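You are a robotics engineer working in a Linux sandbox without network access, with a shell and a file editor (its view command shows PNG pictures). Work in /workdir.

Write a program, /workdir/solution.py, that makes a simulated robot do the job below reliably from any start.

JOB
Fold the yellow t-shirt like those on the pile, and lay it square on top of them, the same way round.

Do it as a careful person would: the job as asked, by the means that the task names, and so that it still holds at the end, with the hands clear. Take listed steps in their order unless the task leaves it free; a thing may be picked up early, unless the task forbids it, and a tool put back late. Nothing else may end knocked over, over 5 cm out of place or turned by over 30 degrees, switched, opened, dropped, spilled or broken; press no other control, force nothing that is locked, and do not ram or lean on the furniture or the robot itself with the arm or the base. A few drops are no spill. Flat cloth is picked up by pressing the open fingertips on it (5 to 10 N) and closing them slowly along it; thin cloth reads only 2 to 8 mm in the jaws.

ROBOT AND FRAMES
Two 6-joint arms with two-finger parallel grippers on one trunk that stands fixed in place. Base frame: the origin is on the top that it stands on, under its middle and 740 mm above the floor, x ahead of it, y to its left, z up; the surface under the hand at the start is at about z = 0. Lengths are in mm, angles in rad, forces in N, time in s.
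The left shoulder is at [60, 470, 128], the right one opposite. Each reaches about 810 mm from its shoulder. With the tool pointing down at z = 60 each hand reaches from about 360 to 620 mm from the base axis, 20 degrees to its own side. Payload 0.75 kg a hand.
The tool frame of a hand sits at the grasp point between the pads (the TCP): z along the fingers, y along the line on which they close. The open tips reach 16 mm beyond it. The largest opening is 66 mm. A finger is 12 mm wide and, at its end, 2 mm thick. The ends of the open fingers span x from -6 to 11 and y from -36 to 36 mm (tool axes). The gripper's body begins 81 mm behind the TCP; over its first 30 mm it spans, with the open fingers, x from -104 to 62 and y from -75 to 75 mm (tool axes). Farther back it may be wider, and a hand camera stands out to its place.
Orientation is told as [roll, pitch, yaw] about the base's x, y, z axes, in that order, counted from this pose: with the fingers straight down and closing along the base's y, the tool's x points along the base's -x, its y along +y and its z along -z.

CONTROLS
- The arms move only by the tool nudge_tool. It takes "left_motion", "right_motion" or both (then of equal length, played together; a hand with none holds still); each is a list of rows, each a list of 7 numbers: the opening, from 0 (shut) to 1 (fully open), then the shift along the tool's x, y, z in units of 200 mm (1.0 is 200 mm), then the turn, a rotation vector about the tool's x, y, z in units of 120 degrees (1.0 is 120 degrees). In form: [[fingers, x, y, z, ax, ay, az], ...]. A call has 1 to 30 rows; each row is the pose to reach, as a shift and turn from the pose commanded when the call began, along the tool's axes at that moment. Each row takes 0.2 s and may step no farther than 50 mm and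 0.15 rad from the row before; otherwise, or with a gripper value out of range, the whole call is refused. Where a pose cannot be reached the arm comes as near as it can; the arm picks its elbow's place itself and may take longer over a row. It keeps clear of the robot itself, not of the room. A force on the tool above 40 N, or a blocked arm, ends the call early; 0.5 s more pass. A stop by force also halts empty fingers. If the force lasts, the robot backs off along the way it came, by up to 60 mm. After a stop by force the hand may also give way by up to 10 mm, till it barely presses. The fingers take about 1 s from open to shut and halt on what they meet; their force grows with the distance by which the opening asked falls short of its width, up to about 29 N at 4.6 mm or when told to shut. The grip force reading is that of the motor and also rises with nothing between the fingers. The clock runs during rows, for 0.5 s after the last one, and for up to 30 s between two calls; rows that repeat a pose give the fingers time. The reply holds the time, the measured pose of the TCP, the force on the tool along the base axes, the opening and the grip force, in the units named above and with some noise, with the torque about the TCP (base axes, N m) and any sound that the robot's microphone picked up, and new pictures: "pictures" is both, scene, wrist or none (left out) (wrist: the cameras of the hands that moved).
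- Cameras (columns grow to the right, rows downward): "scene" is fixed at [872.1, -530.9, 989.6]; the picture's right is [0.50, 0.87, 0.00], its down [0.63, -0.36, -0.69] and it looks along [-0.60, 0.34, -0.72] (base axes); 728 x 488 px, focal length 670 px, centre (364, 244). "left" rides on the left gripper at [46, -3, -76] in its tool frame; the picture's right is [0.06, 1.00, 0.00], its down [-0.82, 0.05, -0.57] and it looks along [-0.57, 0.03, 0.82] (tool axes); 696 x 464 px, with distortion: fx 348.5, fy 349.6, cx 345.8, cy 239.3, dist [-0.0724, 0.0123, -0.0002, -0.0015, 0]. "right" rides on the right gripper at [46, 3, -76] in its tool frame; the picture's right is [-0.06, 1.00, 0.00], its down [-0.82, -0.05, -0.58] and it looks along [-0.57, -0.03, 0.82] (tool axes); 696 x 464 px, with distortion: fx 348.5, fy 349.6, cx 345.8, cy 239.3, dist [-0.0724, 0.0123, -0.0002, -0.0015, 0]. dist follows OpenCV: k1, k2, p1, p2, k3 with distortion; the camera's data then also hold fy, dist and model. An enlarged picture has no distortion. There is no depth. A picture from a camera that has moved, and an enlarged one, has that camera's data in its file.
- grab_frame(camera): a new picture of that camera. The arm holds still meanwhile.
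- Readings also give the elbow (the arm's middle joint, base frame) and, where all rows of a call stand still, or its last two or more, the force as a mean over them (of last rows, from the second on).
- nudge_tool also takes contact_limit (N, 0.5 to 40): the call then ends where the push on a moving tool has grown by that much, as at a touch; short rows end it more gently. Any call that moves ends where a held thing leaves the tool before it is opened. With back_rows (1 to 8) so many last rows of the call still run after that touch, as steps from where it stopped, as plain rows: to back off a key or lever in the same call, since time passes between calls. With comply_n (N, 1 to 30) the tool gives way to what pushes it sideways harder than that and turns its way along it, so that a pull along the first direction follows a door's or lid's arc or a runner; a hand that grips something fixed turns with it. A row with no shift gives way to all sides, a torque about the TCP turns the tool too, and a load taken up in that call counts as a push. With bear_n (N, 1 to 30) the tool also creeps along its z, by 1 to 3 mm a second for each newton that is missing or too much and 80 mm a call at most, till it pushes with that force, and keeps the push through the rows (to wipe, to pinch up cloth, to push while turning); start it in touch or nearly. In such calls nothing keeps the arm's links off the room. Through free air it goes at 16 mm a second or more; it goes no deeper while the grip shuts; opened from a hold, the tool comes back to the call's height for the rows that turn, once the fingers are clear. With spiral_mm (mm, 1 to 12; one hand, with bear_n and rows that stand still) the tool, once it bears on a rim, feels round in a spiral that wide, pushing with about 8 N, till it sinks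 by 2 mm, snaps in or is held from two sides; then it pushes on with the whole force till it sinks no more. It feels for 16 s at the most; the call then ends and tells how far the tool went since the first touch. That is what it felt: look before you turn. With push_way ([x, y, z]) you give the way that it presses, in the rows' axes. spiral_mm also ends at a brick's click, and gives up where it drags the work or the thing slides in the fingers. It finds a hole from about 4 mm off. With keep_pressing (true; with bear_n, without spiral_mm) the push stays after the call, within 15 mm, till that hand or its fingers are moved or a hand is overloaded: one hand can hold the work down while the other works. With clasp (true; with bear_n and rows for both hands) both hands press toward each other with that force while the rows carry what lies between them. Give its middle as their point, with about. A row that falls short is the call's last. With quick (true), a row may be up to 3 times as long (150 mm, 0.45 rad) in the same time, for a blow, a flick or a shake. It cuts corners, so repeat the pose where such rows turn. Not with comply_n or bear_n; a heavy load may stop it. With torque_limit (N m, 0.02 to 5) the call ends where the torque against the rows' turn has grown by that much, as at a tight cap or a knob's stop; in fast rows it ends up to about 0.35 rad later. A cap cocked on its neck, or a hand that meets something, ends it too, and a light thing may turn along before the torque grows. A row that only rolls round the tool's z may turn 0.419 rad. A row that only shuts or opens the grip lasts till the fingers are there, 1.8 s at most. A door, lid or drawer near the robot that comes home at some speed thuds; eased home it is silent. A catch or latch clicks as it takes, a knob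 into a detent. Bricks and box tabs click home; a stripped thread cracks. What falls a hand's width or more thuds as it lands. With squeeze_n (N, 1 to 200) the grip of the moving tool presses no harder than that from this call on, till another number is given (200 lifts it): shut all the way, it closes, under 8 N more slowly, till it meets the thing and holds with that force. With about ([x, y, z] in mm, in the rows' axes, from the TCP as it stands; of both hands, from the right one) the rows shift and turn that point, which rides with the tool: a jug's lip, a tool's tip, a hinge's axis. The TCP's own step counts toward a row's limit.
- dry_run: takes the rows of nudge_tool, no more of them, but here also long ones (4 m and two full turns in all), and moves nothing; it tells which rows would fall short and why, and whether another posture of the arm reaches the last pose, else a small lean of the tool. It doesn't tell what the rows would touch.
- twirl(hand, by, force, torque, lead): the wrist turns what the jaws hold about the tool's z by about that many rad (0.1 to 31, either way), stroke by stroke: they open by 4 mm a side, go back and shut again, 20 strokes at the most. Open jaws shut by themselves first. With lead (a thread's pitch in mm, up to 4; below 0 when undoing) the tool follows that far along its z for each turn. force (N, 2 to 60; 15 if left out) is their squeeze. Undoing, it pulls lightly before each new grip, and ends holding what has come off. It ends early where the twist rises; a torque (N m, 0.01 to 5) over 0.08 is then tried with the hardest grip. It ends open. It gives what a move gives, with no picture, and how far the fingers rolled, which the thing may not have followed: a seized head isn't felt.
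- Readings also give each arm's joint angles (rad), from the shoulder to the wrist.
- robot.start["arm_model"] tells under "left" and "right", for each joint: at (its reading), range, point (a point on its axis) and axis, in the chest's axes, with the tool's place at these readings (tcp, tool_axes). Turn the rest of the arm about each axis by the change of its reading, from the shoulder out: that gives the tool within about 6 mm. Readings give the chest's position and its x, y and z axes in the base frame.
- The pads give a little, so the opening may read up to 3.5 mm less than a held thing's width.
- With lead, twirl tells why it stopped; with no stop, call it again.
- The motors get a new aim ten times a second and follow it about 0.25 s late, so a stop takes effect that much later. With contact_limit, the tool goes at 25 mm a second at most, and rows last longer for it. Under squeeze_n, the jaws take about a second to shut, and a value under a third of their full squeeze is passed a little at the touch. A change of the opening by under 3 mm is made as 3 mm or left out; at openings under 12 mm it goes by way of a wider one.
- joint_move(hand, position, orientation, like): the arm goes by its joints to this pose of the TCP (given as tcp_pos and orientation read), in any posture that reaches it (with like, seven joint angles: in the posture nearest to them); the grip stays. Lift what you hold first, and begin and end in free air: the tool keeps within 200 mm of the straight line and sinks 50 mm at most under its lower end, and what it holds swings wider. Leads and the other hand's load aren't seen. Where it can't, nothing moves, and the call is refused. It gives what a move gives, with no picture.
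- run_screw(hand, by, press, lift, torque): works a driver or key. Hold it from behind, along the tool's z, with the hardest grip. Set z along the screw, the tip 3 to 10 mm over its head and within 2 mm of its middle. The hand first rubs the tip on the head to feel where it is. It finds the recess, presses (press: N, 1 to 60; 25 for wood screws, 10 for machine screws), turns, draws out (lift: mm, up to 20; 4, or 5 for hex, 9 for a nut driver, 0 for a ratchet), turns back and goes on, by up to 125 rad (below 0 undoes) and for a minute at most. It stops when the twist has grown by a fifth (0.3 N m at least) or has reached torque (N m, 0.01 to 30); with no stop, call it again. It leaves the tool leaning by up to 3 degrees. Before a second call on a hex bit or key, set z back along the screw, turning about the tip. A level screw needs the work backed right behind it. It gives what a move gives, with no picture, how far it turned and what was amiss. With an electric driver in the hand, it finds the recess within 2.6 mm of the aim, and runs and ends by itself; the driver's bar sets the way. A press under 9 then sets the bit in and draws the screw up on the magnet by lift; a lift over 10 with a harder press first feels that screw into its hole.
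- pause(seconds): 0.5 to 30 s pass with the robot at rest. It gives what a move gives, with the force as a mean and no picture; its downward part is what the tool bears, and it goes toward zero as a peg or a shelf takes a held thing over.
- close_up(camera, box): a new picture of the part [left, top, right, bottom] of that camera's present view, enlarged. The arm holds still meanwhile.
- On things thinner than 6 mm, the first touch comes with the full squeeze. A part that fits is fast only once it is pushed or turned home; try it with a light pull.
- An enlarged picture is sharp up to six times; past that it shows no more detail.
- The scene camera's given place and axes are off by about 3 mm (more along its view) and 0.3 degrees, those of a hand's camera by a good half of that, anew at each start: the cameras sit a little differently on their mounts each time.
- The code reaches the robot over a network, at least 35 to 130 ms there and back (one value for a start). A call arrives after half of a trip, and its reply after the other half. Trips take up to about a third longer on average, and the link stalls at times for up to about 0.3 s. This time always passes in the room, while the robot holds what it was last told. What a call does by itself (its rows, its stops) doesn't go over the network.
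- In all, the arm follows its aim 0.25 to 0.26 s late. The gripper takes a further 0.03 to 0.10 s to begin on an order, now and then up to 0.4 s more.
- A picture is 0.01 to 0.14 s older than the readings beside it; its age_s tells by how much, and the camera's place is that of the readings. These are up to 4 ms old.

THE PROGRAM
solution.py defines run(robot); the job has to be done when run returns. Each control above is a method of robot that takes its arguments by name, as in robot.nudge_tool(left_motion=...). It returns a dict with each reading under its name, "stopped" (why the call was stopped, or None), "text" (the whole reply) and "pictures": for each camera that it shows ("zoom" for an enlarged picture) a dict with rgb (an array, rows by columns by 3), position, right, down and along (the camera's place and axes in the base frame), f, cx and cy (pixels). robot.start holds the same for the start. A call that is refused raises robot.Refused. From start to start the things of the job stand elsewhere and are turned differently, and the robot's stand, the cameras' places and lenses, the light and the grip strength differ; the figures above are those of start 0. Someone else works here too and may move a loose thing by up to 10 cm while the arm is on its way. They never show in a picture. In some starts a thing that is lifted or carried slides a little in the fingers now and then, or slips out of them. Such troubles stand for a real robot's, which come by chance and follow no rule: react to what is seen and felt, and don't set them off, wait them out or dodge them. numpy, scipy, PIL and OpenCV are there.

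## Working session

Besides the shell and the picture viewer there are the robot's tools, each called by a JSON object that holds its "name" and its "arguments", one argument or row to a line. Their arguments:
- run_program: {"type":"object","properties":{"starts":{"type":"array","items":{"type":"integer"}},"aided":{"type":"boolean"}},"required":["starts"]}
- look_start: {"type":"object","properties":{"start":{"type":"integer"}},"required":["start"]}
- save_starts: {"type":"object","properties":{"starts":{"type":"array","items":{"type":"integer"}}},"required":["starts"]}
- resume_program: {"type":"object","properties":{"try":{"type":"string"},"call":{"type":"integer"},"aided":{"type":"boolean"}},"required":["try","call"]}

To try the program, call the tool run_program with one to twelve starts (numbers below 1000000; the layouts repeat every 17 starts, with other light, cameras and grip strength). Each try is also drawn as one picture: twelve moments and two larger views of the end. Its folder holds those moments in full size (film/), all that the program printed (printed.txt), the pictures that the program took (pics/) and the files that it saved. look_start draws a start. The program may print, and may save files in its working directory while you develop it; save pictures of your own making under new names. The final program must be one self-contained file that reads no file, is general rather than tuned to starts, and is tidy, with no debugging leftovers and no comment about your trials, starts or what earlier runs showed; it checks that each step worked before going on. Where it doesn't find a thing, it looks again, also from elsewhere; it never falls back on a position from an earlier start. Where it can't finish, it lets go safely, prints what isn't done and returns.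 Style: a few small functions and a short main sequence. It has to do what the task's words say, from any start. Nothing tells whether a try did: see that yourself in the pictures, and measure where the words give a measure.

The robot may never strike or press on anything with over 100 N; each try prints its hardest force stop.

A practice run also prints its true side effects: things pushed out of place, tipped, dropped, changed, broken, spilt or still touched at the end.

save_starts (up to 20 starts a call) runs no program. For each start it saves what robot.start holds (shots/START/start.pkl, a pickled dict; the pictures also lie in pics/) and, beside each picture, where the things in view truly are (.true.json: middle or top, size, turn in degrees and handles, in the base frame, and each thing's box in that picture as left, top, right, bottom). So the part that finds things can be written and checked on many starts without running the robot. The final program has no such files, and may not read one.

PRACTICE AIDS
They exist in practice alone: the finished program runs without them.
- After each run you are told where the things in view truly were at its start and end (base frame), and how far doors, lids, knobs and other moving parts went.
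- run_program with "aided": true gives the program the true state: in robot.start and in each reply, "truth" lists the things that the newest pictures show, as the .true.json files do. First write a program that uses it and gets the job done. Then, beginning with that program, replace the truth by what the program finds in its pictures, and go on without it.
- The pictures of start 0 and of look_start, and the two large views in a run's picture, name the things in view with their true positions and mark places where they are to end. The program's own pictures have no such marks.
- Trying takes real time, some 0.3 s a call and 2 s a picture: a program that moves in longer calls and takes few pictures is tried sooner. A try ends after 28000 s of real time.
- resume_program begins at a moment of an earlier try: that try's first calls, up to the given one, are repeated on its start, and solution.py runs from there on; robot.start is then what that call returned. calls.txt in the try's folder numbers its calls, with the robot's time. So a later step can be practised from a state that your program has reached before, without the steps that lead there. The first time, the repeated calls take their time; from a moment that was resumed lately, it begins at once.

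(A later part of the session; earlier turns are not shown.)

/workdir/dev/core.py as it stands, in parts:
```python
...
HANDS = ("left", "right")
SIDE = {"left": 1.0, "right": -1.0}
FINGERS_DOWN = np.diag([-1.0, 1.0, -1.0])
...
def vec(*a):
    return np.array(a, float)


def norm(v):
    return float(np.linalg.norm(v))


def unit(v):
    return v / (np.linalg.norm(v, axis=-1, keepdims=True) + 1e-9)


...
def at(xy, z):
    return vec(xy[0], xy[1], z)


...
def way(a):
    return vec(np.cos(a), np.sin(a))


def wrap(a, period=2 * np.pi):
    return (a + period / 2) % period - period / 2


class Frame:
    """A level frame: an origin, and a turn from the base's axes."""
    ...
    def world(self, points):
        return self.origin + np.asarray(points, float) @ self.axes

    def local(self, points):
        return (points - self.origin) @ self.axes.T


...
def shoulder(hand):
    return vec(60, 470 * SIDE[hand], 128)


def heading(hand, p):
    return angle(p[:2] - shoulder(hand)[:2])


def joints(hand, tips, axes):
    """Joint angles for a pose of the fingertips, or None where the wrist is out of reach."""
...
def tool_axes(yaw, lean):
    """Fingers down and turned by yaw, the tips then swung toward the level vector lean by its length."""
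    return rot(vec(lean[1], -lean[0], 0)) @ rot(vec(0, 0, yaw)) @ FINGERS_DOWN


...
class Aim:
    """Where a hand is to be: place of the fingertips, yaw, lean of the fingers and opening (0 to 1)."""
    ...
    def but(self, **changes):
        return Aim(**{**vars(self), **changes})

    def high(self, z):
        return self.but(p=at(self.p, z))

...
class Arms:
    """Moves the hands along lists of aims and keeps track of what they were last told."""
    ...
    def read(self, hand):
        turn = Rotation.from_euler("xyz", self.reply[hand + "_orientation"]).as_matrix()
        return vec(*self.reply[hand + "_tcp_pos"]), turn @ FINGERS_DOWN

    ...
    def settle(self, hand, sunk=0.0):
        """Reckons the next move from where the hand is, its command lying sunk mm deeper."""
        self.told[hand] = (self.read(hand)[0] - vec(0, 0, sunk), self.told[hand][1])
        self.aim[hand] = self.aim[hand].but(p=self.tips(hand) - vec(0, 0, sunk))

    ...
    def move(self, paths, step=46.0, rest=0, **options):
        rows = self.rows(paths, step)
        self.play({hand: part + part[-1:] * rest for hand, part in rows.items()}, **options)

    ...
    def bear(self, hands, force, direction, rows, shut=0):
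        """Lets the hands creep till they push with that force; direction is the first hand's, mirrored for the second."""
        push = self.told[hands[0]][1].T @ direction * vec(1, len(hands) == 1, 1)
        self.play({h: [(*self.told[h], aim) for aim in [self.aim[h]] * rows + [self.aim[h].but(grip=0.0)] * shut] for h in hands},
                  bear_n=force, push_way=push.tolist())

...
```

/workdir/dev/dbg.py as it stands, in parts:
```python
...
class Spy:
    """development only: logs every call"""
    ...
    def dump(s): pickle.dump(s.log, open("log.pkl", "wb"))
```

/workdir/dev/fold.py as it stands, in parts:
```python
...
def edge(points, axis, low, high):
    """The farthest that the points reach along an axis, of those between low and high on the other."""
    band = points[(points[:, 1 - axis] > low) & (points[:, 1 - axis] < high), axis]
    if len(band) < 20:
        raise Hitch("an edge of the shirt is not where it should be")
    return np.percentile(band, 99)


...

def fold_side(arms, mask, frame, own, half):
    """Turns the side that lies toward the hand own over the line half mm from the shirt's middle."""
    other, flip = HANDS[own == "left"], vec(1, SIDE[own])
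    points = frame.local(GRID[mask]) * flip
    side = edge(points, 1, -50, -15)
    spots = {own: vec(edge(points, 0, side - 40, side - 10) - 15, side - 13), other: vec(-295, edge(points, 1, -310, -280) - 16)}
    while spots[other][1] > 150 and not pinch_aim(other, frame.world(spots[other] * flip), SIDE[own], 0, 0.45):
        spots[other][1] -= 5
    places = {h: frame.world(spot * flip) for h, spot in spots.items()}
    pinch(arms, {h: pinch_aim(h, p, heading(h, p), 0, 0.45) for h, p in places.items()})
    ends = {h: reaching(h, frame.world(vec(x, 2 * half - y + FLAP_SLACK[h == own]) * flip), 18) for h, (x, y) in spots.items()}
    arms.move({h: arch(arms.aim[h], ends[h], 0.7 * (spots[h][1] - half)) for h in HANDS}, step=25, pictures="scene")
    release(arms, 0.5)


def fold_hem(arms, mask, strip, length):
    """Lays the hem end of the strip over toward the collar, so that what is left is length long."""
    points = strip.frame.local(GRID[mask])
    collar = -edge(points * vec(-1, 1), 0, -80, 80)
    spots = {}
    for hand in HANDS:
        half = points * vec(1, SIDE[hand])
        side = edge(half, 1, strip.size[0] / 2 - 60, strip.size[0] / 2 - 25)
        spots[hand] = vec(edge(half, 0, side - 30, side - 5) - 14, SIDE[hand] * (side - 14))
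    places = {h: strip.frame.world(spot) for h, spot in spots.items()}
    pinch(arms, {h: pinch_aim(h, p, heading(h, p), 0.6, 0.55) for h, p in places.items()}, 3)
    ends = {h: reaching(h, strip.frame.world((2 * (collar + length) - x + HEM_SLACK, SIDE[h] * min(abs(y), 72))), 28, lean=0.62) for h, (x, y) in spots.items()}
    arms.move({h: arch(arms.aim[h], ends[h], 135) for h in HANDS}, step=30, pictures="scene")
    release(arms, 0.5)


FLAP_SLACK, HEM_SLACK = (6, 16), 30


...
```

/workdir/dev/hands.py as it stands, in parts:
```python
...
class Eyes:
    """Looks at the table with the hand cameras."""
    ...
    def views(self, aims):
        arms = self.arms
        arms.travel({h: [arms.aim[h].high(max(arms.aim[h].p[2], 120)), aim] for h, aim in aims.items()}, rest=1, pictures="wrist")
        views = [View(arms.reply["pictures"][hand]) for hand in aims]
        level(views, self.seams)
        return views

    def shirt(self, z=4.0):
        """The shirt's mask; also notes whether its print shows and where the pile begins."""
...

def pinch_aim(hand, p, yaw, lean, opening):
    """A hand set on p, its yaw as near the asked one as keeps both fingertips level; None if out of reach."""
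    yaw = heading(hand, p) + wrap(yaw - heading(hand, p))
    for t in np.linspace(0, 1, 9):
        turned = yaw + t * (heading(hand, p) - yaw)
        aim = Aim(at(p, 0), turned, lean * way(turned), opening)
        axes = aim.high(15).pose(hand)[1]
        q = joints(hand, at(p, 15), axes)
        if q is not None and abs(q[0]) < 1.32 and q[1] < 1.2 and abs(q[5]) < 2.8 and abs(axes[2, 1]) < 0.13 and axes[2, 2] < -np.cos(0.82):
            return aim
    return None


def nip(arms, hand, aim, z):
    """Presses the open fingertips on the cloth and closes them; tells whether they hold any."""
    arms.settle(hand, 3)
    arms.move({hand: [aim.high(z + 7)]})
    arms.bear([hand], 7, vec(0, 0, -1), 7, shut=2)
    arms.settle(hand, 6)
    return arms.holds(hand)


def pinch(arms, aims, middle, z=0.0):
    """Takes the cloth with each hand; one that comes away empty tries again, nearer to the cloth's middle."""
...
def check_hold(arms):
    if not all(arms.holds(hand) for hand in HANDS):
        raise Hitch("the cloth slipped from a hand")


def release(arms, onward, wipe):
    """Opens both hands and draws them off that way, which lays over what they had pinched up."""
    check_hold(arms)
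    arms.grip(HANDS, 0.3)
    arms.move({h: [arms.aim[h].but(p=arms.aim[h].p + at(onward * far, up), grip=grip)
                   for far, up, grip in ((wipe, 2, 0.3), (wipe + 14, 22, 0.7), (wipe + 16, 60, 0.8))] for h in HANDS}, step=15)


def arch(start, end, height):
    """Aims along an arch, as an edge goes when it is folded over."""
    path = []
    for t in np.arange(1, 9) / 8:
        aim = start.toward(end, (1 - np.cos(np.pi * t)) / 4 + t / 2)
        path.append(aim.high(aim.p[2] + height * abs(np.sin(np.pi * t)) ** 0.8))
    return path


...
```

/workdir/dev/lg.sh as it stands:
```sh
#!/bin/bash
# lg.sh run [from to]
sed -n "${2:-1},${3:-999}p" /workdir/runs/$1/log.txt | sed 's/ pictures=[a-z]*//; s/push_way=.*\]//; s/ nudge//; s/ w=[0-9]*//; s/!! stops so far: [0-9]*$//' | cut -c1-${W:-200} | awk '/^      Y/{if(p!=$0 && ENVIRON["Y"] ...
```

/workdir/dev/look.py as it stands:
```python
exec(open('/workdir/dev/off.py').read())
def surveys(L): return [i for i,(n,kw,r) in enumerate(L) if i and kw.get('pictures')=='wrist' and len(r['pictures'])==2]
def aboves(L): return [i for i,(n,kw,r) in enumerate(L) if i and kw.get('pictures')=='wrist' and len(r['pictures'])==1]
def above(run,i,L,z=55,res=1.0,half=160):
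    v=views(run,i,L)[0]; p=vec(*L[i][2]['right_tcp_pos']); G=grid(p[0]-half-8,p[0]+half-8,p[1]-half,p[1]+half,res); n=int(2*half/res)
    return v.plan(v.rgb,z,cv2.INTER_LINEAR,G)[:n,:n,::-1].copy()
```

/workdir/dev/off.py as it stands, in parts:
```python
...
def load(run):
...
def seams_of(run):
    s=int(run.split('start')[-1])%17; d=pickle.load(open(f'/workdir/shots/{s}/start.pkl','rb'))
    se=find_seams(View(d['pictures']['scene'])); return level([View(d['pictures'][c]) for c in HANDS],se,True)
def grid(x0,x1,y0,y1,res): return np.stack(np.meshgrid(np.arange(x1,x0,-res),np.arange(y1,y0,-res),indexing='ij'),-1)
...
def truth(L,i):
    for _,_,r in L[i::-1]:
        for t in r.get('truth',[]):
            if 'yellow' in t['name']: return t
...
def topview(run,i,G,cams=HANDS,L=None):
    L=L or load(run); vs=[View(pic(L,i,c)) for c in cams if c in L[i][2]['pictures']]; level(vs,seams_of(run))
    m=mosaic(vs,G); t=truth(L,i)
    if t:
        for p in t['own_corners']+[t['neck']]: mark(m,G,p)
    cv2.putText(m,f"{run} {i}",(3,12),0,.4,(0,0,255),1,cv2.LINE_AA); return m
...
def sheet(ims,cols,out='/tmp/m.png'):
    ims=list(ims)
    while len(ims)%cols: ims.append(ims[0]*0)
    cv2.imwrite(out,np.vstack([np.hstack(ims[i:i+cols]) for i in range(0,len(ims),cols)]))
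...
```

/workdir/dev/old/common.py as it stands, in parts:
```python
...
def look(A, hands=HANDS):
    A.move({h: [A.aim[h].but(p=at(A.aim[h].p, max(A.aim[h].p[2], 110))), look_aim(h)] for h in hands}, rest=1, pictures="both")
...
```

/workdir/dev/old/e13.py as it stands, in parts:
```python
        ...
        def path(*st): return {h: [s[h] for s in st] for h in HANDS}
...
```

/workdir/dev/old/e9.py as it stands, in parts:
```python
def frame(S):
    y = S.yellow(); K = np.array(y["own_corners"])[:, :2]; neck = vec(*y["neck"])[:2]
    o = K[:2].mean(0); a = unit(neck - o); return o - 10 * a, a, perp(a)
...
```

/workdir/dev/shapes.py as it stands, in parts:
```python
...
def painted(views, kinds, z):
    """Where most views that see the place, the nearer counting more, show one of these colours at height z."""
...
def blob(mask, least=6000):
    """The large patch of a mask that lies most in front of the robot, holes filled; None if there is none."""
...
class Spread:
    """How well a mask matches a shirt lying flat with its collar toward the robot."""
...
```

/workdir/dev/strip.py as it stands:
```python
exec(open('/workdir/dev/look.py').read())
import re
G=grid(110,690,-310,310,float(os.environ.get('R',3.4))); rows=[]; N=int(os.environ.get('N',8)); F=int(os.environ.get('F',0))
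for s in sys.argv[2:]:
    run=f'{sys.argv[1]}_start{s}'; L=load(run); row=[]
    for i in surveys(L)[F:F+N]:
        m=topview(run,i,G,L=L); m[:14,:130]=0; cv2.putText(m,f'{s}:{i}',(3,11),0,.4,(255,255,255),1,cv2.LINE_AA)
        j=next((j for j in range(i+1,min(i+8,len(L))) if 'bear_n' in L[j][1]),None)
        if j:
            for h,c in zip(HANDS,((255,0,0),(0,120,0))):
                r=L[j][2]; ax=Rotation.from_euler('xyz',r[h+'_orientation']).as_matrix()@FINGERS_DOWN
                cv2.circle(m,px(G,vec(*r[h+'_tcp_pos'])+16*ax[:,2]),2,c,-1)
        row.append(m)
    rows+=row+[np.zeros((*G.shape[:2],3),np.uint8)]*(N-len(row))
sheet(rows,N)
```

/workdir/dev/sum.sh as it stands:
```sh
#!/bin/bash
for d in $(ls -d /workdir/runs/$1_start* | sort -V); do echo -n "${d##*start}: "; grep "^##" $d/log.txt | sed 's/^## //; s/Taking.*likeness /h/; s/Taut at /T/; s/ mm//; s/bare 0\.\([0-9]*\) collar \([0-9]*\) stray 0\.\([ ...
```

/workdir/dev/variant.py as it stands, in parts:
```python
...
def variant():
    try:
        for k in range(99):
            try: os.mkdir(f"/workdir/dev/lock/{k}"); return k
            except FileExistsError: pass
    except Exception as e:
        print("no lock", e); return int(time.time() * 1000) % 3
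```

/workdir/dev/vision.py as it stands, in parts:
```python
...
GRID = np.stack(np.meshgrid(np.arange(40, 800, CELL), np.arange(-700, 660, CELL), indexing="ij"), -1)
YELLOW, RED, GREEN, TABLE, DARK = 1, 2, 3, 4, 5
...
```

{"name": "run_program", "arguments": {
  "starts": [1,2,4,5,8,9,11,12,13,14,15,16],
  "aided": true
}}

```text
start 1: the program ran to its end; ended at 215 s after 72 calls; force stops 0; side effects: none; picture: runs/024_start1/film.png
truly, at the start (base frame, mm): yellow t-shirt middle [349.0, 70.0, 22.0], its own corners (two of the hem, then the upper outer ends) [[330.0, 18.0, 3.0], [348.0, 77.0, 2.0], [416.0, 49.0, 1.0], [237.0, 121.0, 2.0]], the middle of its top edge [357.0, 127.0, 2.0], 22% lying open; folded green t-shirt middle [371.0, -285.0, 31.0], turned -89.0 degrees; folded white t-shirt middle [370.0, -293.0, 10.0], turned -91.0 degrees
truly, at the end (base frame, mm): yellow t-shirt middle [378.0, 63.0, 5.0], its own corners (two of the hem, then the upper outer ends) [[589.0, 210.0, 4.0], [592.0, -77.0, 12.0], [278.0, -97.0, 1.0], [291.0, 212.0, 1.0]], the middle of its top edge [179.0, 68.0, 2.0], 90% lying open; folded green t-shirt middle [371.0, -285.0, 31.0], turned -89.0 degrees

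start 2: the program ran to its end; ended at 94 s after 31 calls; force stops 0; side effects: none; picture: runs/024_start2/film.png
truly, at the start (base frame, mm): yellow t-shirt middle [309.0, -148.0, 22.0], its own corners (two of the hem, then the upper outer ends) [[260.0, -175.0, 3.0], [313.0, -142.0, 2.0], [346.0, -208.0, 1.0], [258.0, -36.0, 2.0]], the middle of its top edge [353.0, -110.0, 2.0], 22% lying open; folded green t-shirt middle [321.0, -485.0, 31.0], turned -89.0 degrees; folded white t-shirt middle [320.0, -493.0, 10.0], turned -91.0 degrees
truly, at the end (base frame, mm): yellow t-shirt middle [372.0, 41.0, 6.0], its own corners (two of the hem, then the upper outer ends) [[596.0, 187.0, 7.0], [564.0, -98.0, 17.0], [242.0, -87.0, 15.0], [255.0, 234.0, 2.0]], the middle of its top edge [174.0, 41.0, 3.0], 86% lying open

start 4: the program ran to its end; ended at 166 s after 57 calls; force stops 0; side effects: none; picture: runs/024_start4/film.png
truly, at the start (base frame, mm): yellow t-shirt middle [271.0, -46.0, 22.0], its own corners (two of the hem, then the upper outer ends) [[220.0, -70.0, 3.0], [275.0, -40.0, 2.0], [304.0, -108.0, 1.0], [227.0, 69.0, 2.0]], the middle of its top edge [317.0, -11.0, 2.0], 22% lying open; folded green t-shirt middle [321.0, -385.0, 31.0], turned -89.0 degrees; folded white t-shirt middle [320.0, -393.0, 10.0], turned -91.0 degrees
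truly, at the end (base frame, mm): yellow t-shirt middle [359.0, 60.0, 3.0], its own corners (two of the hem, then the upper outer ends) [[575.0, 230.0, 16.0], [590.0, -65.0, 10.0], [264.0, -183.0, 1.0], [232.0, 286.0, 8.0]], the middle of its top edge [161.0, 43.0, 2.0], 96% lying open; folded green t-shirt middle [321.0, -385.0, 31.0], turned -89.0 degrees

start 5: the program ran to its end; ended at 275 s after 102 calls; force stops 0; side effects: none; picture: runs/024_start5/film.png
truly, at the start (base frame, mm): yellow t-shirt middle [363.0, -119.0, 22.0], its own corners (two of the hem, then the upper outer ends) [[333.0, -166.0, 3.0], [363.0, -112.0, 2.0], [424.0, -153.0, 1.0], [264.0, -46.0, 2.0]], the middle of its top edge [383.0, -64.0, 2.0], 22% lying open; folded green t-shirt middle [321.0, -485.0, 31.0], turned -89.0 degrees
truly, at the end (base frame, mm): yellow t-shirt middle [397.0, 45.0, 6.0], its own corners (two of the hem, then the upper outer ends) [[304.0, 266.0, 19.0], [564.0, 225.0, 4.0], [576.0, -129.0, 18.0], [163.0, 50.0, 1.0]], the middle of its top edge [351.0, -126.0, 2.0], 87% lying open; wicker basket middle [590.0, 380.0, 35.0], turned -6.0 degrees; folded green t-shirt middle [321.0, -485.0, 31.0], turned -89.0 degrees

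start 8: the program ran to its end; ended at 136 s after 48 calls; force stops 0; side effects: none; picture: runs/024_start8/film.png
truly, at the start (base frame, mm): yellow t-shirt middle [348.0, -79.0, 22.0], its own corners (two of the hem, then the upper outer ends) [[302.0, -110.0, 3.0], [351.0, -72.0, 2.0], [390.0, -135.0, 1.0], [287.0, 28.0, 2.0]], the middle of its top edge [388.0, -37.0, 2.0], 22% lying open; folded green t-shirt middle [371.0, -485.0, 31.0], turned -89.0 degrees; folded white t-shirt middle [370.0, -493.0, 10.0], turned -91.0 degrees
truly, at the end (base frame, mm): yellow t-shirt middle [368.0, 49.0, 6.0], its own corners (two of the hem, then the upper outer ends) [[553.0, 199.0, 16.0], [562.0, -86.0, 26.0], [294.0, -132.0, 1.0], [291.0, 202.0, 1.0]], the middle of its top edge [167.0, 50.0, 2.0], 87% lying open

start 9: the program ran to its end; ended at 93 s after 31 calls; force stops 0; side effects: none; picture: runs/024_start9/film.png
truly, at the start (base frame, mm): yellow t-shirt middle [260.0, 65.0, 22.0], its own corners (two of the hem, then the upper outer ends) [[217.0, 30.0, 3.0], [263.0, 72.0, 2.0], [308.0, 14.0, 1.0], [189.0, 166.0, 2.0]], the middle of its top edge [296.0, 111.0, 2.0], 22% lying open; folded green t-shirt middle [321.0, -335.0, 31.0], turned -89.0 degrees; folded white t-shirt middle [320.0, -343.0, 10.0], turned -91.0 degrees
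truly, at the end (base frame, mm): yellow t-shirt middle [371.0, 44.0, 5.0], its own corners (two of the hem, then the upper outer ends) [[595.0, 206.0, 2.0], [584.0, -86.0, 19.0], [262.0, -178.0, 2.0], [239.0, 242.0, 4.0]], the middle of its top edge [170.0, 46.0, 2.0], 92% lying open; folded green t-shirt middle [321.0, -335.0, 31.0], turned -89.0 degrees; folded white t-shirt middle [320.0, -343.0, 10.0], turned -91.0 degrees

start 11: the program ran to its end; ended at 271 s after 100 calls; force stops 0; side effects: none; picture: runs/024_start11/film.png
truly, at the start (base frame, mm): yellow t-shirt middle [339.0, -167.0, 22.0], its own corners (two of the hem, then the upper outer ends) [[305.0, -211.0, 3.0], [340.0, -160.0, 2.0], [397.0, -207.0, 1.0], [247.0, -85.0, 2.0]], the middle of its top edge [364.0, -115.0, 2.0], 21% lying open; folded green t-shirt middle [371.0, -485.0, 31.0], turned -89.0 degrees; folded white t-shirt middle [370.0, -493.0, 10.0], turned -91.0 degrees
truly, at the end (base frame, mm): yellow t-shirt middle [399.0, 51.0, 5.0], its own corners (two of the hem, then the upper outer ends) [[334.0, 259.0, 15.0], [569.0, 212.0, 2.0], [580.0, -138.0, 9.0], [148.0, 64.0, 16.0]], the middle of its top edge [333.0, -111.0, 2.0], 87% lying open; wicker basket middle [640.0, 380.0, 35.0], turned -6.0 degrees; folded green t-shirt middle [371.0, -485.0, 31.0], turned -89.0 degrees; folded white t-shirt middle [370.0, -493.0, 10.0], turned -91.0 degrees

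start 12: the program ran to its end; ended at 281 s after 101 calls; force stops 0; side effects: none; picture: runs/024_start12/film.png
truly, at the start (base frame, mm): yellow t-shirt middle [381.0, -156.0, 22.0], its own corners (two of the hem, then the upper outer ends) [[336.0, -189.0, 3.0], [384.0, -149.0, 2.0], [425.0, -210.0, 1.0], [314.0, -52.0, 2.0]], the middle of its top edge [419.0, -112.0, 2.0], 22% lying open; wicker basket middle [640.0, 380.0, 35.0], turned -6.0 degrees; folded green t-shirt middle [371.0, -485.0, 31.0], turned -89.0 degrees; folded white t-shirt middle [370.0, -493.0, 10.0], turned -91.0 degrees
truly, at the end (base frame, mm): yellow t-shirt middle [409.0, 80.0, 7.0], its own corners (two of the hem, then the upper outer ends) [[368.0, -132.0, 2.0], [523.0, -99.0, 4.0], [578.0, 251.0, 1.0], [173.0, 89.0, 12.0]], the middle of its top edge [363.0, 262.0, 4.0], 82% lying open; wicker basket middle [640.0, 380.0, 35.0], turned -6.0 degrees; folded green t-shirt middle [371.0, -485.0, 31.0], turned -89.0 degrees; folded white t-shirt middle [370.0, -493.0, 10.0], turned -91.0 degrees

start 13: the program ran to its end; ended at 100 s after 35 calls; force stops 0; side effects: none; picture: runs/024_start13/film.png
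truly, at the start (base frame, mm): yellow t-shirt middle [367.0, -168.0, 22.0], its own corners (two of the hem, then the upper outer ends) [[326.0, -206.0, 3.0], [369.0, -161.0, 2.0], [417.0, -217.0, 1.0], [289.0, -73.0, 2.0]], the middle of its top edge [399.0, -121.0, 2.0], 21% lying open; folded green t-shirt middle [321.0, -485.0, 31.0], turned -89.0 degrees; wicker basket middle [590.0, 380.0, 35.0], turned -6.0 degrees
truly, at the end (base frame, mm): yellow t-shirt middle [376.0, 39.0, 5.0], its own corners (two of the hem, then the upper outer ends) [[593.0, 197.0, 20.0], [596.0, -105.0, 20.0], [263.0, -180.0, 3.0], [253.0, 243.0, 1.0]], the middle of its top edge [173.0, 36.0, 2.0], 93% lying open

start 14: the program ran to its end; ended at 246 s after 85 calls; force stops 0; side effects: none; picture: runs/024_start14/film.png
truly, at the start (base frame, mm): yellow t-shirt middle [329.0, -153.0, 22.0], its own corners (two of the hem, then the upper outer ends) [[278.0, -175.0, 3.0], [334.0, -148.0, 2.0], [360.0, -216.0, 1.0], [289.0, -37.0, 2.0]], the middle of its top edge [376.0, -120.0, 2.0], 22% lying open; folded green t-shirt middle [321.0, -485.0, 31.0], turned -89.0 degrees; wicker basket middle [590.0, 380.0, 35.0], turned -6.0 degrees
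truly, at the end (base frame, mm): yellow t-shirt middle [378.0, 28.0, 7.0], its own corners (two of the hem, then the upper outer ends) [[525.0, 162.0, 13.0], [577.0, -89.0, 19.0], [341.0, -111.0, 1.0], [250.0, 231.0, 5.0]], the middle of its top edge [179.0, -20.0, 9.0], 79% lying open

start 15: the program ran to its end; ended at 352 s after 123 calls; force stops 0; side effects: none; picture: runs/024_start15/film.png
truly, at the start (base frame, mm): yellow t-shirt middle [313.0, 64.0, 22.0], its own corners (two of the hem, then the upper outer ends) [[261.0, 43.0, 3.0], [318.0, 69.0, 2.0], [342.0, 0.0, 1.0], [276.0, 181.0, 2.0]], the middle of its top edge [361.0, 96.0, 2.0], 22% lying open; folded green t-shirt middle [321.0, -335.0, 31.0], turned -89.0 degrees; folded white t-shirt middle [320.0, -343.0, 10.0], turned -91.0 degrees
truly, at the end (base frame, mm): yellow t-shirt middle [394.0, 68.0, 9.0], its own corners (two of the hem, then the upper outer ends) [[574.0, 181.0, 8.0], [605.0, -56.0, 2.0], [305.0, -107.0, 16.0], [274.0, 256.0, 3.0]], the middle of its top edge [207.0, 30.0, 11.0], 76% lying open; wicker basket middle [590.0, 530.0, 35.0], turned -6.0 degrees; folded green t-shirt middle [321.0, -335.0, 31.0], turned -89.0 degrees; folded white t-shirt middle [320.0, -343.0, 10.0], turned -91.0 degrees

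start 16: the program ran to its end; ended at 258 s after 98 calls; force stops 0; side effects: none; picture: runs/024_start16/film.png
truly, at the start (base frame, mm): yellow t-shirt middle [386.0, -5.0, 22.0], its own corners (two of the hem, then the upper outer ends) [[334.0, -25.0, 3.0], [391.0, 0.0, 2.0], [415.0, -69.0, 1.0], [350.0, 112.0, 2.0]], the middle of its top edge [434.0, 27.0, 2.0], 22% lying open; folded green t-shirt middle [321.0, -335.0, 31.0], turned -89.0 degrees; folded white t-shirt middle [320.0, -343.0, 10.0], turned -91.0 degrees
truly, at the end (base frame, mm): yellow t-shirt middle [385.0, 33.0, 7.0], its own corners (two of the hem, then the upper outer ends) [[297.0, 269.0, 2.0], [585.0, 196.0, 2.0], [571.0, -151.0, 5.0], [138.0, 11.0, 6.0]], the middle of its top edge [328.0, -111.0, 13.0], 84% lying open; wicker basket middle [590.0, 530.0, 35.0], turned -6.0 degrees; folded green t-shirt middle [321.0, -335.0, 31.0], turned -89.0 degrees; folded white t-shirt middle [320.0, -343.0, 10.0], turned -91.0 degrees
```

```bash
cd /workdir/dev; ./sum.sh 024; rm -f /tmp/m.png; N=8 R=3.4 python3 strip.py 024 5 11 12 14 15 16
```

```text
1: | 683,53,00,90F h0.00 T387 | 212,30,00,16F h0.00 T372 | 286,41,00,81T h0.00 T241 | 014,25,07,8F h0.82U T313 | 000,10,00,0F FLAT 72 [598. 60.] -0.02 
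2: | 693,53,00,90F h0.00 T362 | 050,41,00,40T h0.99 T313 | 005,13,00,6F FLAT 31 [607. 41.] 0.01 
4: | 680,53,00,90F h0.00 !the cloth slipped from a hand | 762,53,00,90F h0.00 T331 | 282,41,00,84T h0.46 T363 | 070,53,13,30T h0.93 T319 | 000,8,00,0F FLAT 57 [579. 74.] 0.07 
5: | 688,53,00,90F h0.00 T396 | 052,41,04,39T h1.00 T313 !stopped in row 3 (right hand): the held thing left the tool; the comm | 694,53,00,82F h0.01 T414 | 226,19,00,44F h0.42 T349 | 078,44,14,39F h0.70 T368 | 105,53,11,34F h0.50 T375 | 105,53,10,39F h0.58 T381 END the shirt would not lie flat 
8: | 682,53,00,90F h0.00 mR T369 | 067,41,05,40T h1.00 T324 | 003,18,00,24F h1.00 T327 | 000,11,00,10F FLAT 48 [594. 53.] 0.02 
9: | 685,53,00,90F h0.00 T360 | 104,53,02,45T h1.00 T319 | 000,13,00,0F FLAT 31 [594. 54.] 0.04 
11: | 687,53,00,90F h0.00 mR T358 | 126,47,02,48T h0.14 T255 | 016,6,00,0F h0.76 T371 | 077,53,08,33F h0.65 T363 | 080,53,10,42F h0.48 T365 | 088,53,10,30F h0.50 T382 | 094,53,10,22F h0.39 T377 END the shirt would not lie flat 
12: | 676,53,00,88F h0.00 mR T313 | 286,30,00,75T h0.52 T369 | 087,53,14,44F h0.52 T367 | 107,53,08,45T h1.00 T325 | 013,8,00,28F h0.99 mR mR mR !a pinch missed the cloth | 009,13,00,34F h1.00 mR mR mR !a pinch missed the cloth | 014,13,00,34F h0.89 T388 END the shirt would not lie flat 
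13: | 688,53,00,90F h0.00 mR T370 | 041,36,06,38T h0.97 T299 | 000,10,00,0F FLAT 35 [601. 45.] 0.03 
14: | 683,53,00,90F h0.00 mR mR T323 | 263,41,00,75T h0.53 T299 | 130,43,00,44F h0.92 T360 | 072,53,04,36T h0.87 mR T285 | 008,23,00,26F h0.96 mR T298 | 010,19,00,15F FLAT 85 [615. 38.] 0.03 
15: | 701,53,00,90F h0.00 mR T223 | 201,53,00,51T h0.51 T445 | 240,25,00,69F h0.81 T366 | 088,37,02,38T h0.92U T351 | 065,30,08,39F h0.69 T374 | 076,44,05,40F h0.79 T369 | 082,51,06,38F h0.81U T305 END the shirt would not lie flat 
16: | 693,53,00,90F h0.00 mR T226 | 155,53,00,42T h0.00 T365 | 078,53,10,38F h0.56 T366 | 080,53,08,34F h0.68 T387 | 086,53,10,39F h0.46 T378 | 097,53,10,42F h0.50 T377 | 102,53,10,46F h0.55 T378 END the shirt would not lie flat 
```

View /tmp/m.png

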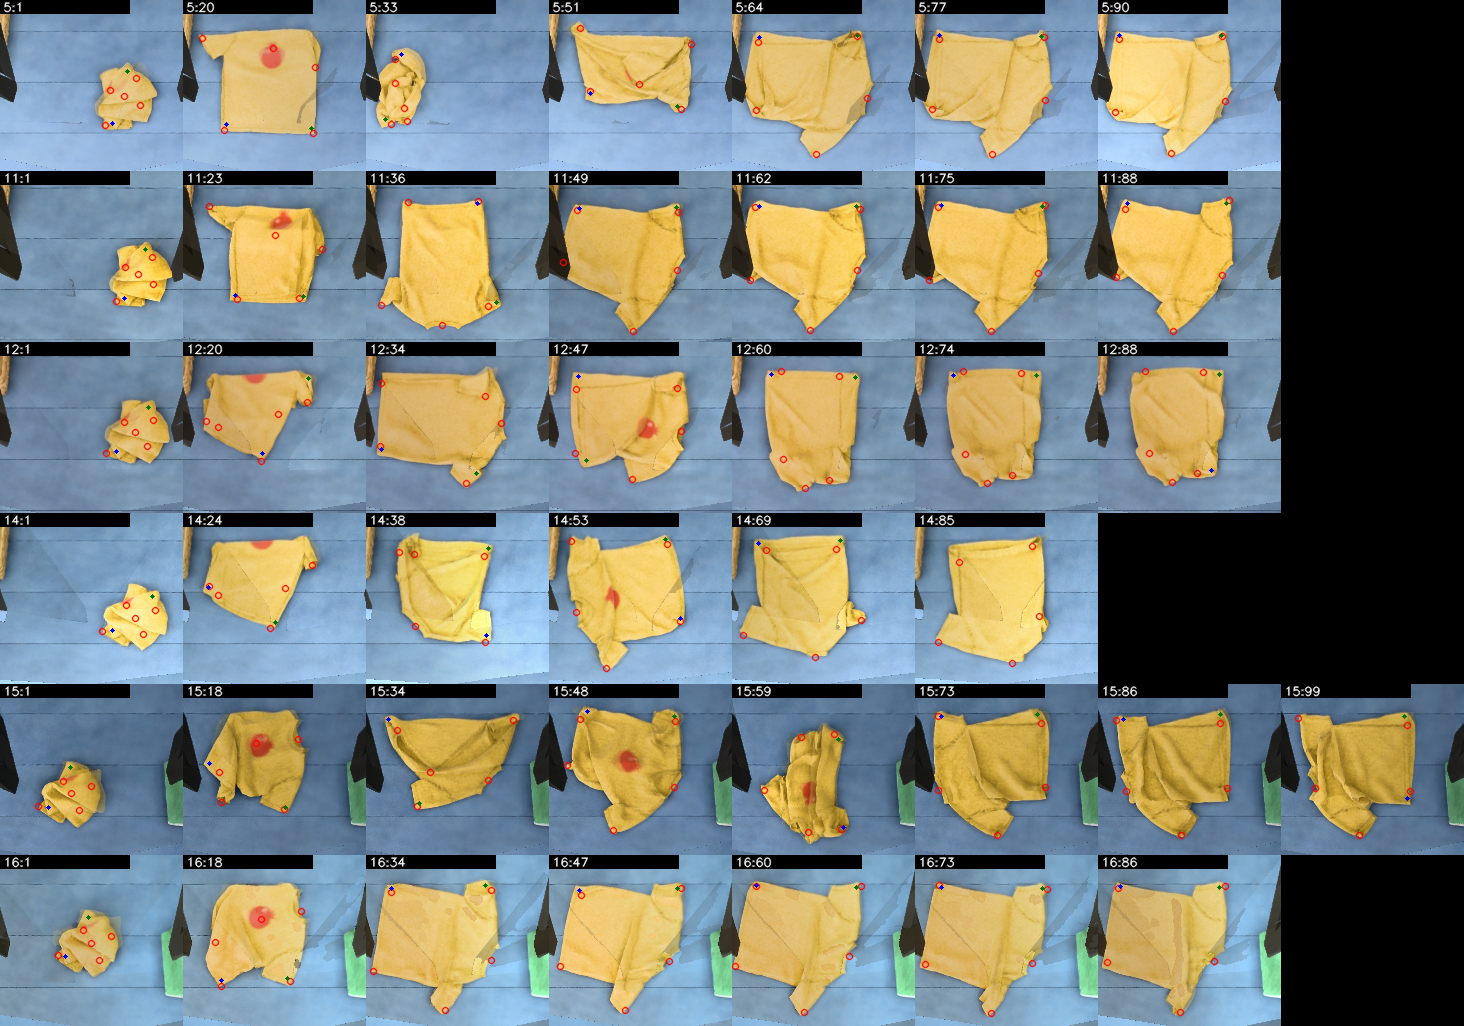

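```bash
cd /workdir/dev; Y=0 W=150 ./lg.sh 024_start12 | sed -n '/^60 /,/^73 /p'; cat > /tmp/a.py <<'E'
exec(open('/workdir/dev/look.py').read())
D={}
for d in sorted(glob.glob('/workdir/runs/02[34]_start*')):
    run=os.path.basename(d); L=load(run)
    for i in surveys(L):
        vs=views(run,i,L); m=blob(painted(vs,(YELLOW,RED),4)); red=painted(vs,(RED,),4)&m; D[run,i]=(np.packbits(m),np.packbits(red),truth(L,i))
pickle.dump(D,open('/workdir/dev/masks.pkl','wb')); print(len(D))
L=load('024_start12'); G=grid(440,660,-230,-10,0.6); sheet([topview('024_start12',i,G,L=L) for i in (60,74,88)],3)
E
rm -f /tmp/m.png; python3 /tmp/a.py
```

```text
60 t=183.0 | l14 [189, 202, 413] F[3, -3, 5] g66.0/0 | r14 [189, -204, 416] F[2, 3, 4] g66.0/0
## bare 0.013 collar 8 stray 0.00 short 28 print False
## Taking [577. 178.] and [ 570. -104.], hem likeness 0.99
61 t=186.7 | l13 [576, 183, 57] F[-5, 3, 0] g34.2/0 | r13 [568, -108, 57] F[0, 1, 2] g33.7/0
62 t=187.5 | l1 [578, 182, 24] F[-12, 8, 0] g34.2/0
63 t=191.1 | l9 [579, 178, 18] F[-9, 4, 9] g2.4/34 bear_n=7
64 t=192.0 | r1 [568, -107, 25] F[-10, -7, 0] g33.7/0
65 t=195.4 | r9 [570, -102, 18] F[6, 4, 12] g0.0/25 bear_n=7
## miss right
66 t=196.9 | r5 [556, -104, 24] F[7, 4, -3] g33.0/0
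67 t=197.8 | r1 [561, -98, 41] F[-3, -3, 0] g33.0/0
68 t=201.4 | r9 [561, -93, 18] F[6, 4, 10] g0.0/26 bear_n=7
## miss right
69 t=202.9 | r5 [550, -96, 34] F[9, 7, -2] g33.0/0
70 t=203.7 | r1 [553, -90, 44] F[-10, -7, 0] g33.0/0
71 t=206.5 | r9 [553, -90, 18] F[-5, -4, 3] g0.0/26 bear_n=7
## miss right
## Trying again: a pinch missed the cloth
72 t=208.5 | l1 [580, 178, 18] F[-1, 0, 0] g59.5/0 | r1 [558, -92, 22] F[11, 7, 6] g58.7/0
73 t=210.1 | l5 [575, 180, 112] F[2, 0, -5] g59.5/0 | r5 [550, -90, 118] F[6, 5, -2] g59.2/0
167
```

View /tmp/m.png

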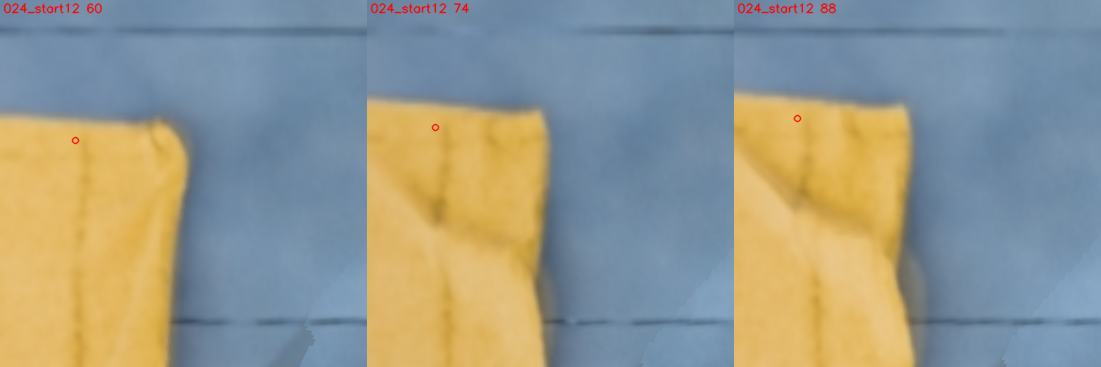

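```bash
cd /workdir/dev; cat > pin.py <<'E'
exec(open('/workdir/dev/look.py').read())
def tips(r,h):
    ax=Rotation.from_euler('xyz',r[h+'_orientation']).as_matrix()@FINGERS_DOWN; return vec(*r[h+'_tcp_pos'])+16*ax[:,2],ax
rows=[]
for d in sorted(glob.glob(f'/workdir/runs/{sys.argv[1]}_start*')):
    run=os.path.basename(d); L=load(run)
    for i in range(2,len(L)):
        kw=L[i][1]
        for h in HANDS:
            m=kw.get(h+'_motion')
            if m and 'bear_n' in kw and m[0][0]>0 and m[-1][0]==0:
                p,ax=tips(L[i][2],h); out=unit(p[:2]-shoulder(h)[:2]); s=np.sign(ax[:2,1]@out)
                rows.append((L[i][2][h+'_finger_gap'],run[9:],i,h[0],*p,L[i][2][h+'_wrist_force'][2],np.arccos(-ax[2,2]),ax[2,1]*s,abs(ax[:2,1]@out),m[0][0]))
print('gap run call hand x y z F lean tilt(outer finger high) radial opening')
for r in sorted(rows):
    if r[0]<1.0 and r[2]>int(os.environ.get('FROM',0)): print('%.1f %s %d %s %.0f %.0f %.1f | %.0f | %.2f %.2f %.2f %.2f'%r)
H=np.array([r[6:] for r in rows if r[0]>=1]); np.set_printoptions(precision=2); print(len(H),'hits of',len(rows)); print(np.percentile(H,(10,50,90),axis=0))
T=np.array([r[9] for r in rows]); g=np.array([r[0] for r in rows])
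for a,b in ((-1,-.07),(-.07,-.03),(-.03,.03),(.03,.07),(.07,1)): k=(T>a)&(T<=b); print(a,b,k.sum(),'miss',(g[k]<1).sum(),'median gap',np.median(g[k]) if k.any() else 0)
E
python3 pin.py 024
```

```text
gap run call hand x y z F lean tilt(outer finger high) radial opening
0.0 11 7 r 427 -184 4.3 | 9 | 0.33 0.01 0.88 0.50
0.0 12 6 r 467 -199 4.9 | 7 | 0.31 -0.01 0.95 0.50
0.0 12 65 r 572 -100 2.1 | 12 | 0.19 0.13 0.71 0.50
0.0 12 68 r 564 -91 2.1 | 10 | 0.17 0.12 0.70 0.50
0.0 12 71 r 555 -88 2.6 | 3 | 0.15 0.11 0.69 0.50
0.0 12 79 r 581 -97 2.6 | 9 | 0.23 0.13 0.55 0.50
0.0 12 82 r 571 -88 2.6 | 7 | 0.21 0.11 0.55 0.50
0.0 12 85 r 563 -85 7.2 | 3 | 0.19 0.10 0.53 0.50
0.0 13 6 r 453 -189 0.1 | 10 | 0.32 0.01 0.93 0.50
0.0 14 6 r 409 -208 7.1 | 9 | 0.33 0.01 1.00 0.50
0.0 14 9 r 404 -197 7.3 | 11 | 0.33 0.03 1.00 0.50
0.0 14 58 r 592 -76 7.1 | 13 | 0.33 0.11 0.31 0.50
0.0 14 74 r 599 -47 11.9 | 8 | 0.44 0.11 0.21 0.50
0.0 15 6 r 406 74 10.3 | 9 | 0.53 0.09 0.91 0.50
0.0 16 6 r 479 14 7.8 | 8 | 0.53 0.12 0.95 0.50
0.0 8 6 r 433 -115 1.4 | 6 | 0.33 0.01 1.00 0.50
118 hits of 134
[[ 1.1   7.8   0.02  0.    0.24  0.5 ]
 [ 2.8   9.1   0.13  0.02  0.67  0.5 ]
 [ 8.17 10.6   0.42  0.12  0.95  0.5 ]]
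-1 -0.07 0 miss 0 median gap 0
-0.07 -0.03 0 miss 0 median gap 0
-0.03 0.03 84 miss 6 median gap 3.25
0.03 0.07 8 miss 0 median gap 2.15
0.07 1 42 miss 10 median gap 2.4
```

```bash
cd /workdir/dev
cat > ed.py <<'E'
def sub(f,a,b):
    s=open(f).read(); assert s.count(a)==1,(f,a,s.count(a)); open(f,'w').write(s.replace(a,b))
def between(f,a,b,new):
    s=open(f).read(); i=s.index(a); j=s.index(b,i) if b else len(s); open(f,'w').write(s[:i]+new+s[j:])
E
python3 - <<'E'
from ed import *
between('hands.py','def pinch_aim(','def nip(','''def pinch_aim(hand, p, yaw, lean, opening):
    """A hand set on p with both fingertips level, turned and leaning as little more than asked as reach needs; None if out of reach."""
    if norm(p - shoulder(hand)[:2]) > 760:
        return None
    options = [(abs(d) + 0.7 * abs(tip - lean), yaw + d, tip) for d in np.arange(-16, 17) / 10 for tip in np.r_[lean, np.arange(-8, 9) / 10] if tip >= lean or not lean]
    for _, turned, tip in sorted(options):
        turned = heading(hand, p) + wrap(turned - heading(hand, p))
        q = joints(hand, at(p, 8), tool_axes(turned, tip * way(turned)))
        if q is not None and abs(q[0]) < 1.3 and q[1] < 1.2 and q[2] > 0.53 and abs(q[5]) < 2.8:
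            return Aim(at(p, 0), turned, tip * way(turned), opening)
    return None


''')
between('hands.py','def release(','def arch(','''def release(arms, onward, wipe, opening=0.3):
    """Opens both hands and draws them off that way, which lays over what they had pinched up."""
    check_hold(arms)
    arms.grip(HANDS, opening)
    arms.move({h: [arms.aim[h].but(p=arms.aim[h].p + at(onward * far, up), grip=grip)
                   for far, up, grip in ((wipe, 2, opening), (wipe + 14, 22, 0.7), (wipe + 16, 60, 0.8))] for h in HANDS}, step=15)


''')
between('fold.py','def fold_side(','def fold_hem(','''def fold_side(arms, mask, frame, own, half):
    """Turns the side that lies toward the hand own over the line half mm from the shirt's middle."""
    other, flip = HANDS[own == "left"], vec(1, SIDE[own])
    points = frame.local(GRID[mask]) * flip
    side = edge(points, 1, -60, -25)
    spots = {own: vec(edge(points, 0, side - 40, side - 10) - 22, side - 8),
             other: vec(P["a"], min(edge(points, 1, P["a"] - 12, P["a"] + 12) - 10, P["b"]))}
    aims = {h: pinch_aim(h, frame.world(spot * flip), frame.turn, 0, P["open"]) for h, spot in spots.items()}
    pinch(arms, aims, frame.world((-215, 0)))
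    print({h: (a.p.round(), round(a.yaw, 2), a.lean.round(2)) for h, a in aims.items()})
    ends = {}
    for hand in HANDS:
        x, y = frame.local(arms.tips(hand)[:2]) * flip
        p = frame.world(vec(x, 2 * half - y + P["slack"][hand == own]) * flip)
        ends[hand] = pinch_aim(hand, p, aims[hand].yaw, 0, 0.0).high(P["z"])
    arms.move({h: arch(arms.aim[h], ends[h], 0.7 * (spots[h][1] - half)) for h in HANDS}, step=25, pictures="scene")
    release(arms, -SIDE[own] * frame.axes[1], P["wipe"], P["rel"])


def shift(arms, frame, spots, by):
    """Presses the fingertips on the shirt and slides it."""
    for hand, spot in spots.items():
        aim = pinch_aim(hand, frame.world(spot), frame.turn + np.pi / 2 * -SIDE[hand], 0, 0.5)
        arms.move({hand: [aim.high(105), aim.high(32)]})
        arms.settle(hand, 3)
        arms.move({hand: [aim.high(10)]})
        arms.bear([hand], 3, vec(0, 0, -1), 5)
        arms.settle(hand, 3)
    arms.move({h: [arms.aim[h].but(p=arms.aim[h].p + at(by, 0))] for h in spots}, step=20)
    arms.move({h: [arms.aim[h].high(60)] for h in spots})


''')
E
cat > f4.py <<'E'
BASE = dict(a=-300, b=185, open=0.35, slack=(10, 14), z=18, wipe=12, rel=0.3, shift=True)
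VAR = [dict(), dict(z=40, slack=(22, 26), wipe=0, rel=0.6, shift=False)]
def run(robot):
    global P
    S = Spy(robot); arms = Arms(S); k = variant(); P = {**BASE, **VAR[k % len(VAR)]}; print(P)
    try:
        eyes = Eyes.__new__(Eyes); eyes.arms = arms; eyes.seams = vec(65, 175)
        mask = eyes.shirt(); frame = Spread(mask).frame; print(frame.origin, frame.turn)
        fold_side(arms, mask, frame, "right", 92)
        mask = eyes.shirt(6)
        if P["shift"]:
            shift(arms, frame, {"right": (-90, -65), "left": (-340, -65)}, vec(-10, -100))
            mask = eyes.shirt(6); frame = Frame(frame.origin + vec(-10, -100), frame.turn)
        fold_side(arms, mask, frame, "left", 92)
        mask = eyes.shirt(8)
    except Hitch as h: print("END", h)
    finally: S.dump()
E
cat > /tmp/a.py <<'E'
exec(open('/workdir/dev/look.py').read())
for f in ('hands','unfold'): exec(open(f'/workdir/dev/{f}.py').read())
for h,p,yaw in (('left',(300,-130),0),('left',(300,-150),0),('left',(300,-185),0),('right',(300,235),0),('right',(575,-105),0),('right',(575,25),0),('right',(580,-92),1.57),('left',(570,20),-1.57),('right',(479,14),2.4)):
    t=time.time(); a=pinch_aim(h,vec(*p),yaw,0,.5); print(h,p,a and (round(a.yaw,2),round(norm(a.lean),2)),round(time.time()-t,2))
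print(seams_of('024_start13'),seams_of('024_start9'),seams_of('024_start4'),seams_of('024_start1'),seams_of('024_start8'))
E
python3 /tmp/a.py; rm -rf lock; mkdir lock; ./b.sh core.py vision.py shapes.py hands.py unfold.py fold.py dbg.py variant.py f4.py
```

```text
left (300, -130) (np.float64(-0.4), 0.4) 0.01
left (300, -150) (np.float64(-0.7), 0.5) 0.01
left (300, -185) (np.float64(-0.9), 0.6) 0.01
right (300, 235) (np.float64(1.1), 0.8) 0.01
right (575, -105) (np.float64(0.0), 0.3) 0.0
right (575, 25) (np.float64(0.2), 0.8) 0.01
right (580, -92) (np.float64(1.57), 0.5) 0.0
left (570, 20) (np.float64(-1.57), 0.8) 0.0
right (479, 14) (np.float64(1.9), 0.6) 0.01
[ 67.5 173.5] [ 65.6 175.8] [ 69.8 174.5] [117.1 174.5] [121.9 174.9]
built
```

{"name": "resume_program", "arguments": {
  "try": "024_start9",
  "call": 31,
  "aided": true
}}

```text
start 9: the program ran to its end; ended at 112 s after 7 calls; force stops 0; side effects: child tee is still touched; picture: runs/025_start9/film.png
truly, at the start (base frame, mm): yellow t-shirt middle [260.0, 65.0, 22.0], its own corners (two of the hem, then the upper outer ends) [[217.0, 30.0, 3.0], [263.0, 72.0, 2.0], [308.0, 14.0, 1.0], [189.0, 166.0, 2.0]], the middle of its top edge [296.0, 111.0, 2.0], 22% lying open; folded green t-shirt middle [321.0, -335.0, 31.0], turned -89.0 degrees; folded white t-shirt middle [320.0, -343.0, 10.0], turned -91.0 degrees
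truly, at the end (base frame, mm): yellow t-shirt middle [371.0, 54.0, 10.0], its own corners (two of the hem, then the upper outer ends) [[596.0, 202.0, 2.0], [581.0, -36.0, 53.0], [289.0, -67.0, 51.0], [241.0, 243.0, 4.0]], the middle of its top edge [171.0, 44.0, 2.0], 77% lying open; folded green t-shirt middle [321.0, -335.0, 31.0], turned -89.0 degrees; folded white t-shirt middle [320.0, -343.0, 10.0], turned -91.0 degrees
```

{"name": "resume_program", "arguments": {
  "try": "024_start9",
  "call": 31,
  "aided": true
}}

```text
start 9: the program ran to its end; ended at 112 s after 7 calls; force stops 0; side effects: child tee is still touched; picture: runs/026_start9/film.png
truly, at the start (base frame, mm): yellow t-shirt middle [260.0, 65.0, 22.0], its own corners (two of the hem, then the upper outer ends) [[217.0, 30.0, 3.0], [263.0, 72.0, 2.0], [308.0, 14.0, 1.0], [189.0, 166.0, 2.0]], the middle of its top edge [296.0, 111.0, 2.0], 22% lying open; folded green t-shirt middle [321.0, -335.0, 31.0], turned -89.0 degrees; folded white t-shirt middle [320.0, -343.0, 10.0], turned -91.0 degrees
truly, at the end (base frame, mm): yellow t-shirt middle [372.0, 60.0, 12.0], its own corners (two of the hem, then the upper outer ends) [[596.0, 202.0, 2.0], [581.0, -31.0, 57.0], [279.0, -31.0, 65.0], [240.0, 243.0, 4.0]], the middle of its top edge [172.0, 43.0, 2.0], 73% lying open; folded green t-shirt middle [321.0, -335.0, 31.0], turned -89.0 degrees; folded white t-shirt middle [320.0, -343.0, 10.0], turned -91.0 degrees
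```

```bash
cd /workdir/dev; Y=0 W=330 ./lg.sh 025_start9
```

```text
0 start t=92.9
## {'a': -300, 'b': 185, 'open': 0.35, 'slack': (10, 14), 'z': 18, 'wipe': 12, 'rel': 0.3, 'shift': True}
1 t=94.0 | l2 [186, 202, 414] F[3, -5, 7] g65.7/0 | r2 [185, -203, 411] F[3, 5, 8] g66.0/0
## [592.17224092  53.98410157] 0.03714460655081308
2 t=98.0 | l13 [295, -140, 50] F[-4, 15, -1] g24.0/0 | r13 [562, -98, 51] F[1, 2, 3] g24.3/0
3 t=98.9 | r1 [567, -99, 26] F[0, 0, 2] g24.3/0
4 t=101.8 | r9 [568, -94, 20] F[-2, 0, 7] g2.4/33 bear_n=7
5 t=103.0 | l1 [295, -140, 25] F[-1, 2, 1] g13.2/0
6 t=110.3 | l9 [297, -144, 16] F[1, -4, 8] g3.0/14 bear_n=7
## {'right': (array([ 573., -100.,    0.]), np.float64(0.04), array([0.3 , 0.01])), 'left': (array([ 299., -142.,    0.]), np.float64(-0.56), array([ 0.34, -0.21]))}
7 t=112.2 | l10 [294, -31, 70] F[5, -11, -2] g3.0/13 | r10 [561, -47, 60] F[-9, -10, 0] g2.4/33 !! right hand out of reach, approached as far as the arm can: row 6 (row 6: the arm would meet the other arm; short by 3.0 mm and 0.017 rad)
## END a hand fell short
```

```bash
cd /workdir/dev; cat > /tmp/a.py <<'E'
exec(open('/workdir/dev/look.py').read())
for run in ('025_start9','026_start9'):
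  L=load(run)
  for i in range(2,7): print(i,{k:[round(r[0],2) for r in v][-3:] for k,v in L[i][1].items() if 'motion' in k},L[i][2]['left_finger_gap'],L[i][2]['right_finger_gap'],L[i][2]['time_s'])
E
python3 /tmp/a.py
```

```text
2 {'right_motion': [0.37, 0.35, 0.35], 'left_motion': [0.37, 0.35, 0.35]} 24.0 24.3 98.0
3 {'right_motion': [0.35]} 24.0 24.3 98.9
4 {'right_motion': [0.35, 0.0, 0.0]} 24.0 2.4 101.8
5 {'left_motion': [0.35]} 13.2 2.4 103.0
6 {'left_motion': [0.35, 0.0, 0.0]} 3.0 2.4 110.3
2 {'right_motion': [0.37, 0.35, 0.35], 'left_motion': [0.37, 0.35, 0.35]} 24.0 24.3 98.0
3 {'right_motion': [0.35]} 24.0 24.3 98.8
4 {'right_motion': [0.35, 0.0, 0.0]} 24.0 2.4 101.7
5 {'left_motion': [0.35]} 24.0 2.4 102.5
6 {'left_motion': [0.35, 0.0, 0.0]} 2.4 2.4 109.8
```

```bash
cd /workdir/dev; python3 - <<'E'
from ed import *
sub('fold.py','ends[hand] = pinch_aim(hand, p, aims[hand].yaw, 0, 0.0).high(P["z"])','ends[hand] = Aim(at(p, P["z"]), aims[hand].yaw)')
E
rm -rf lock; mkdir lock; ./b.sh core.py vision.py shapes.py hands.py unfold.py fold.py dbg.py variant.py f4.py
```

```text
built
```

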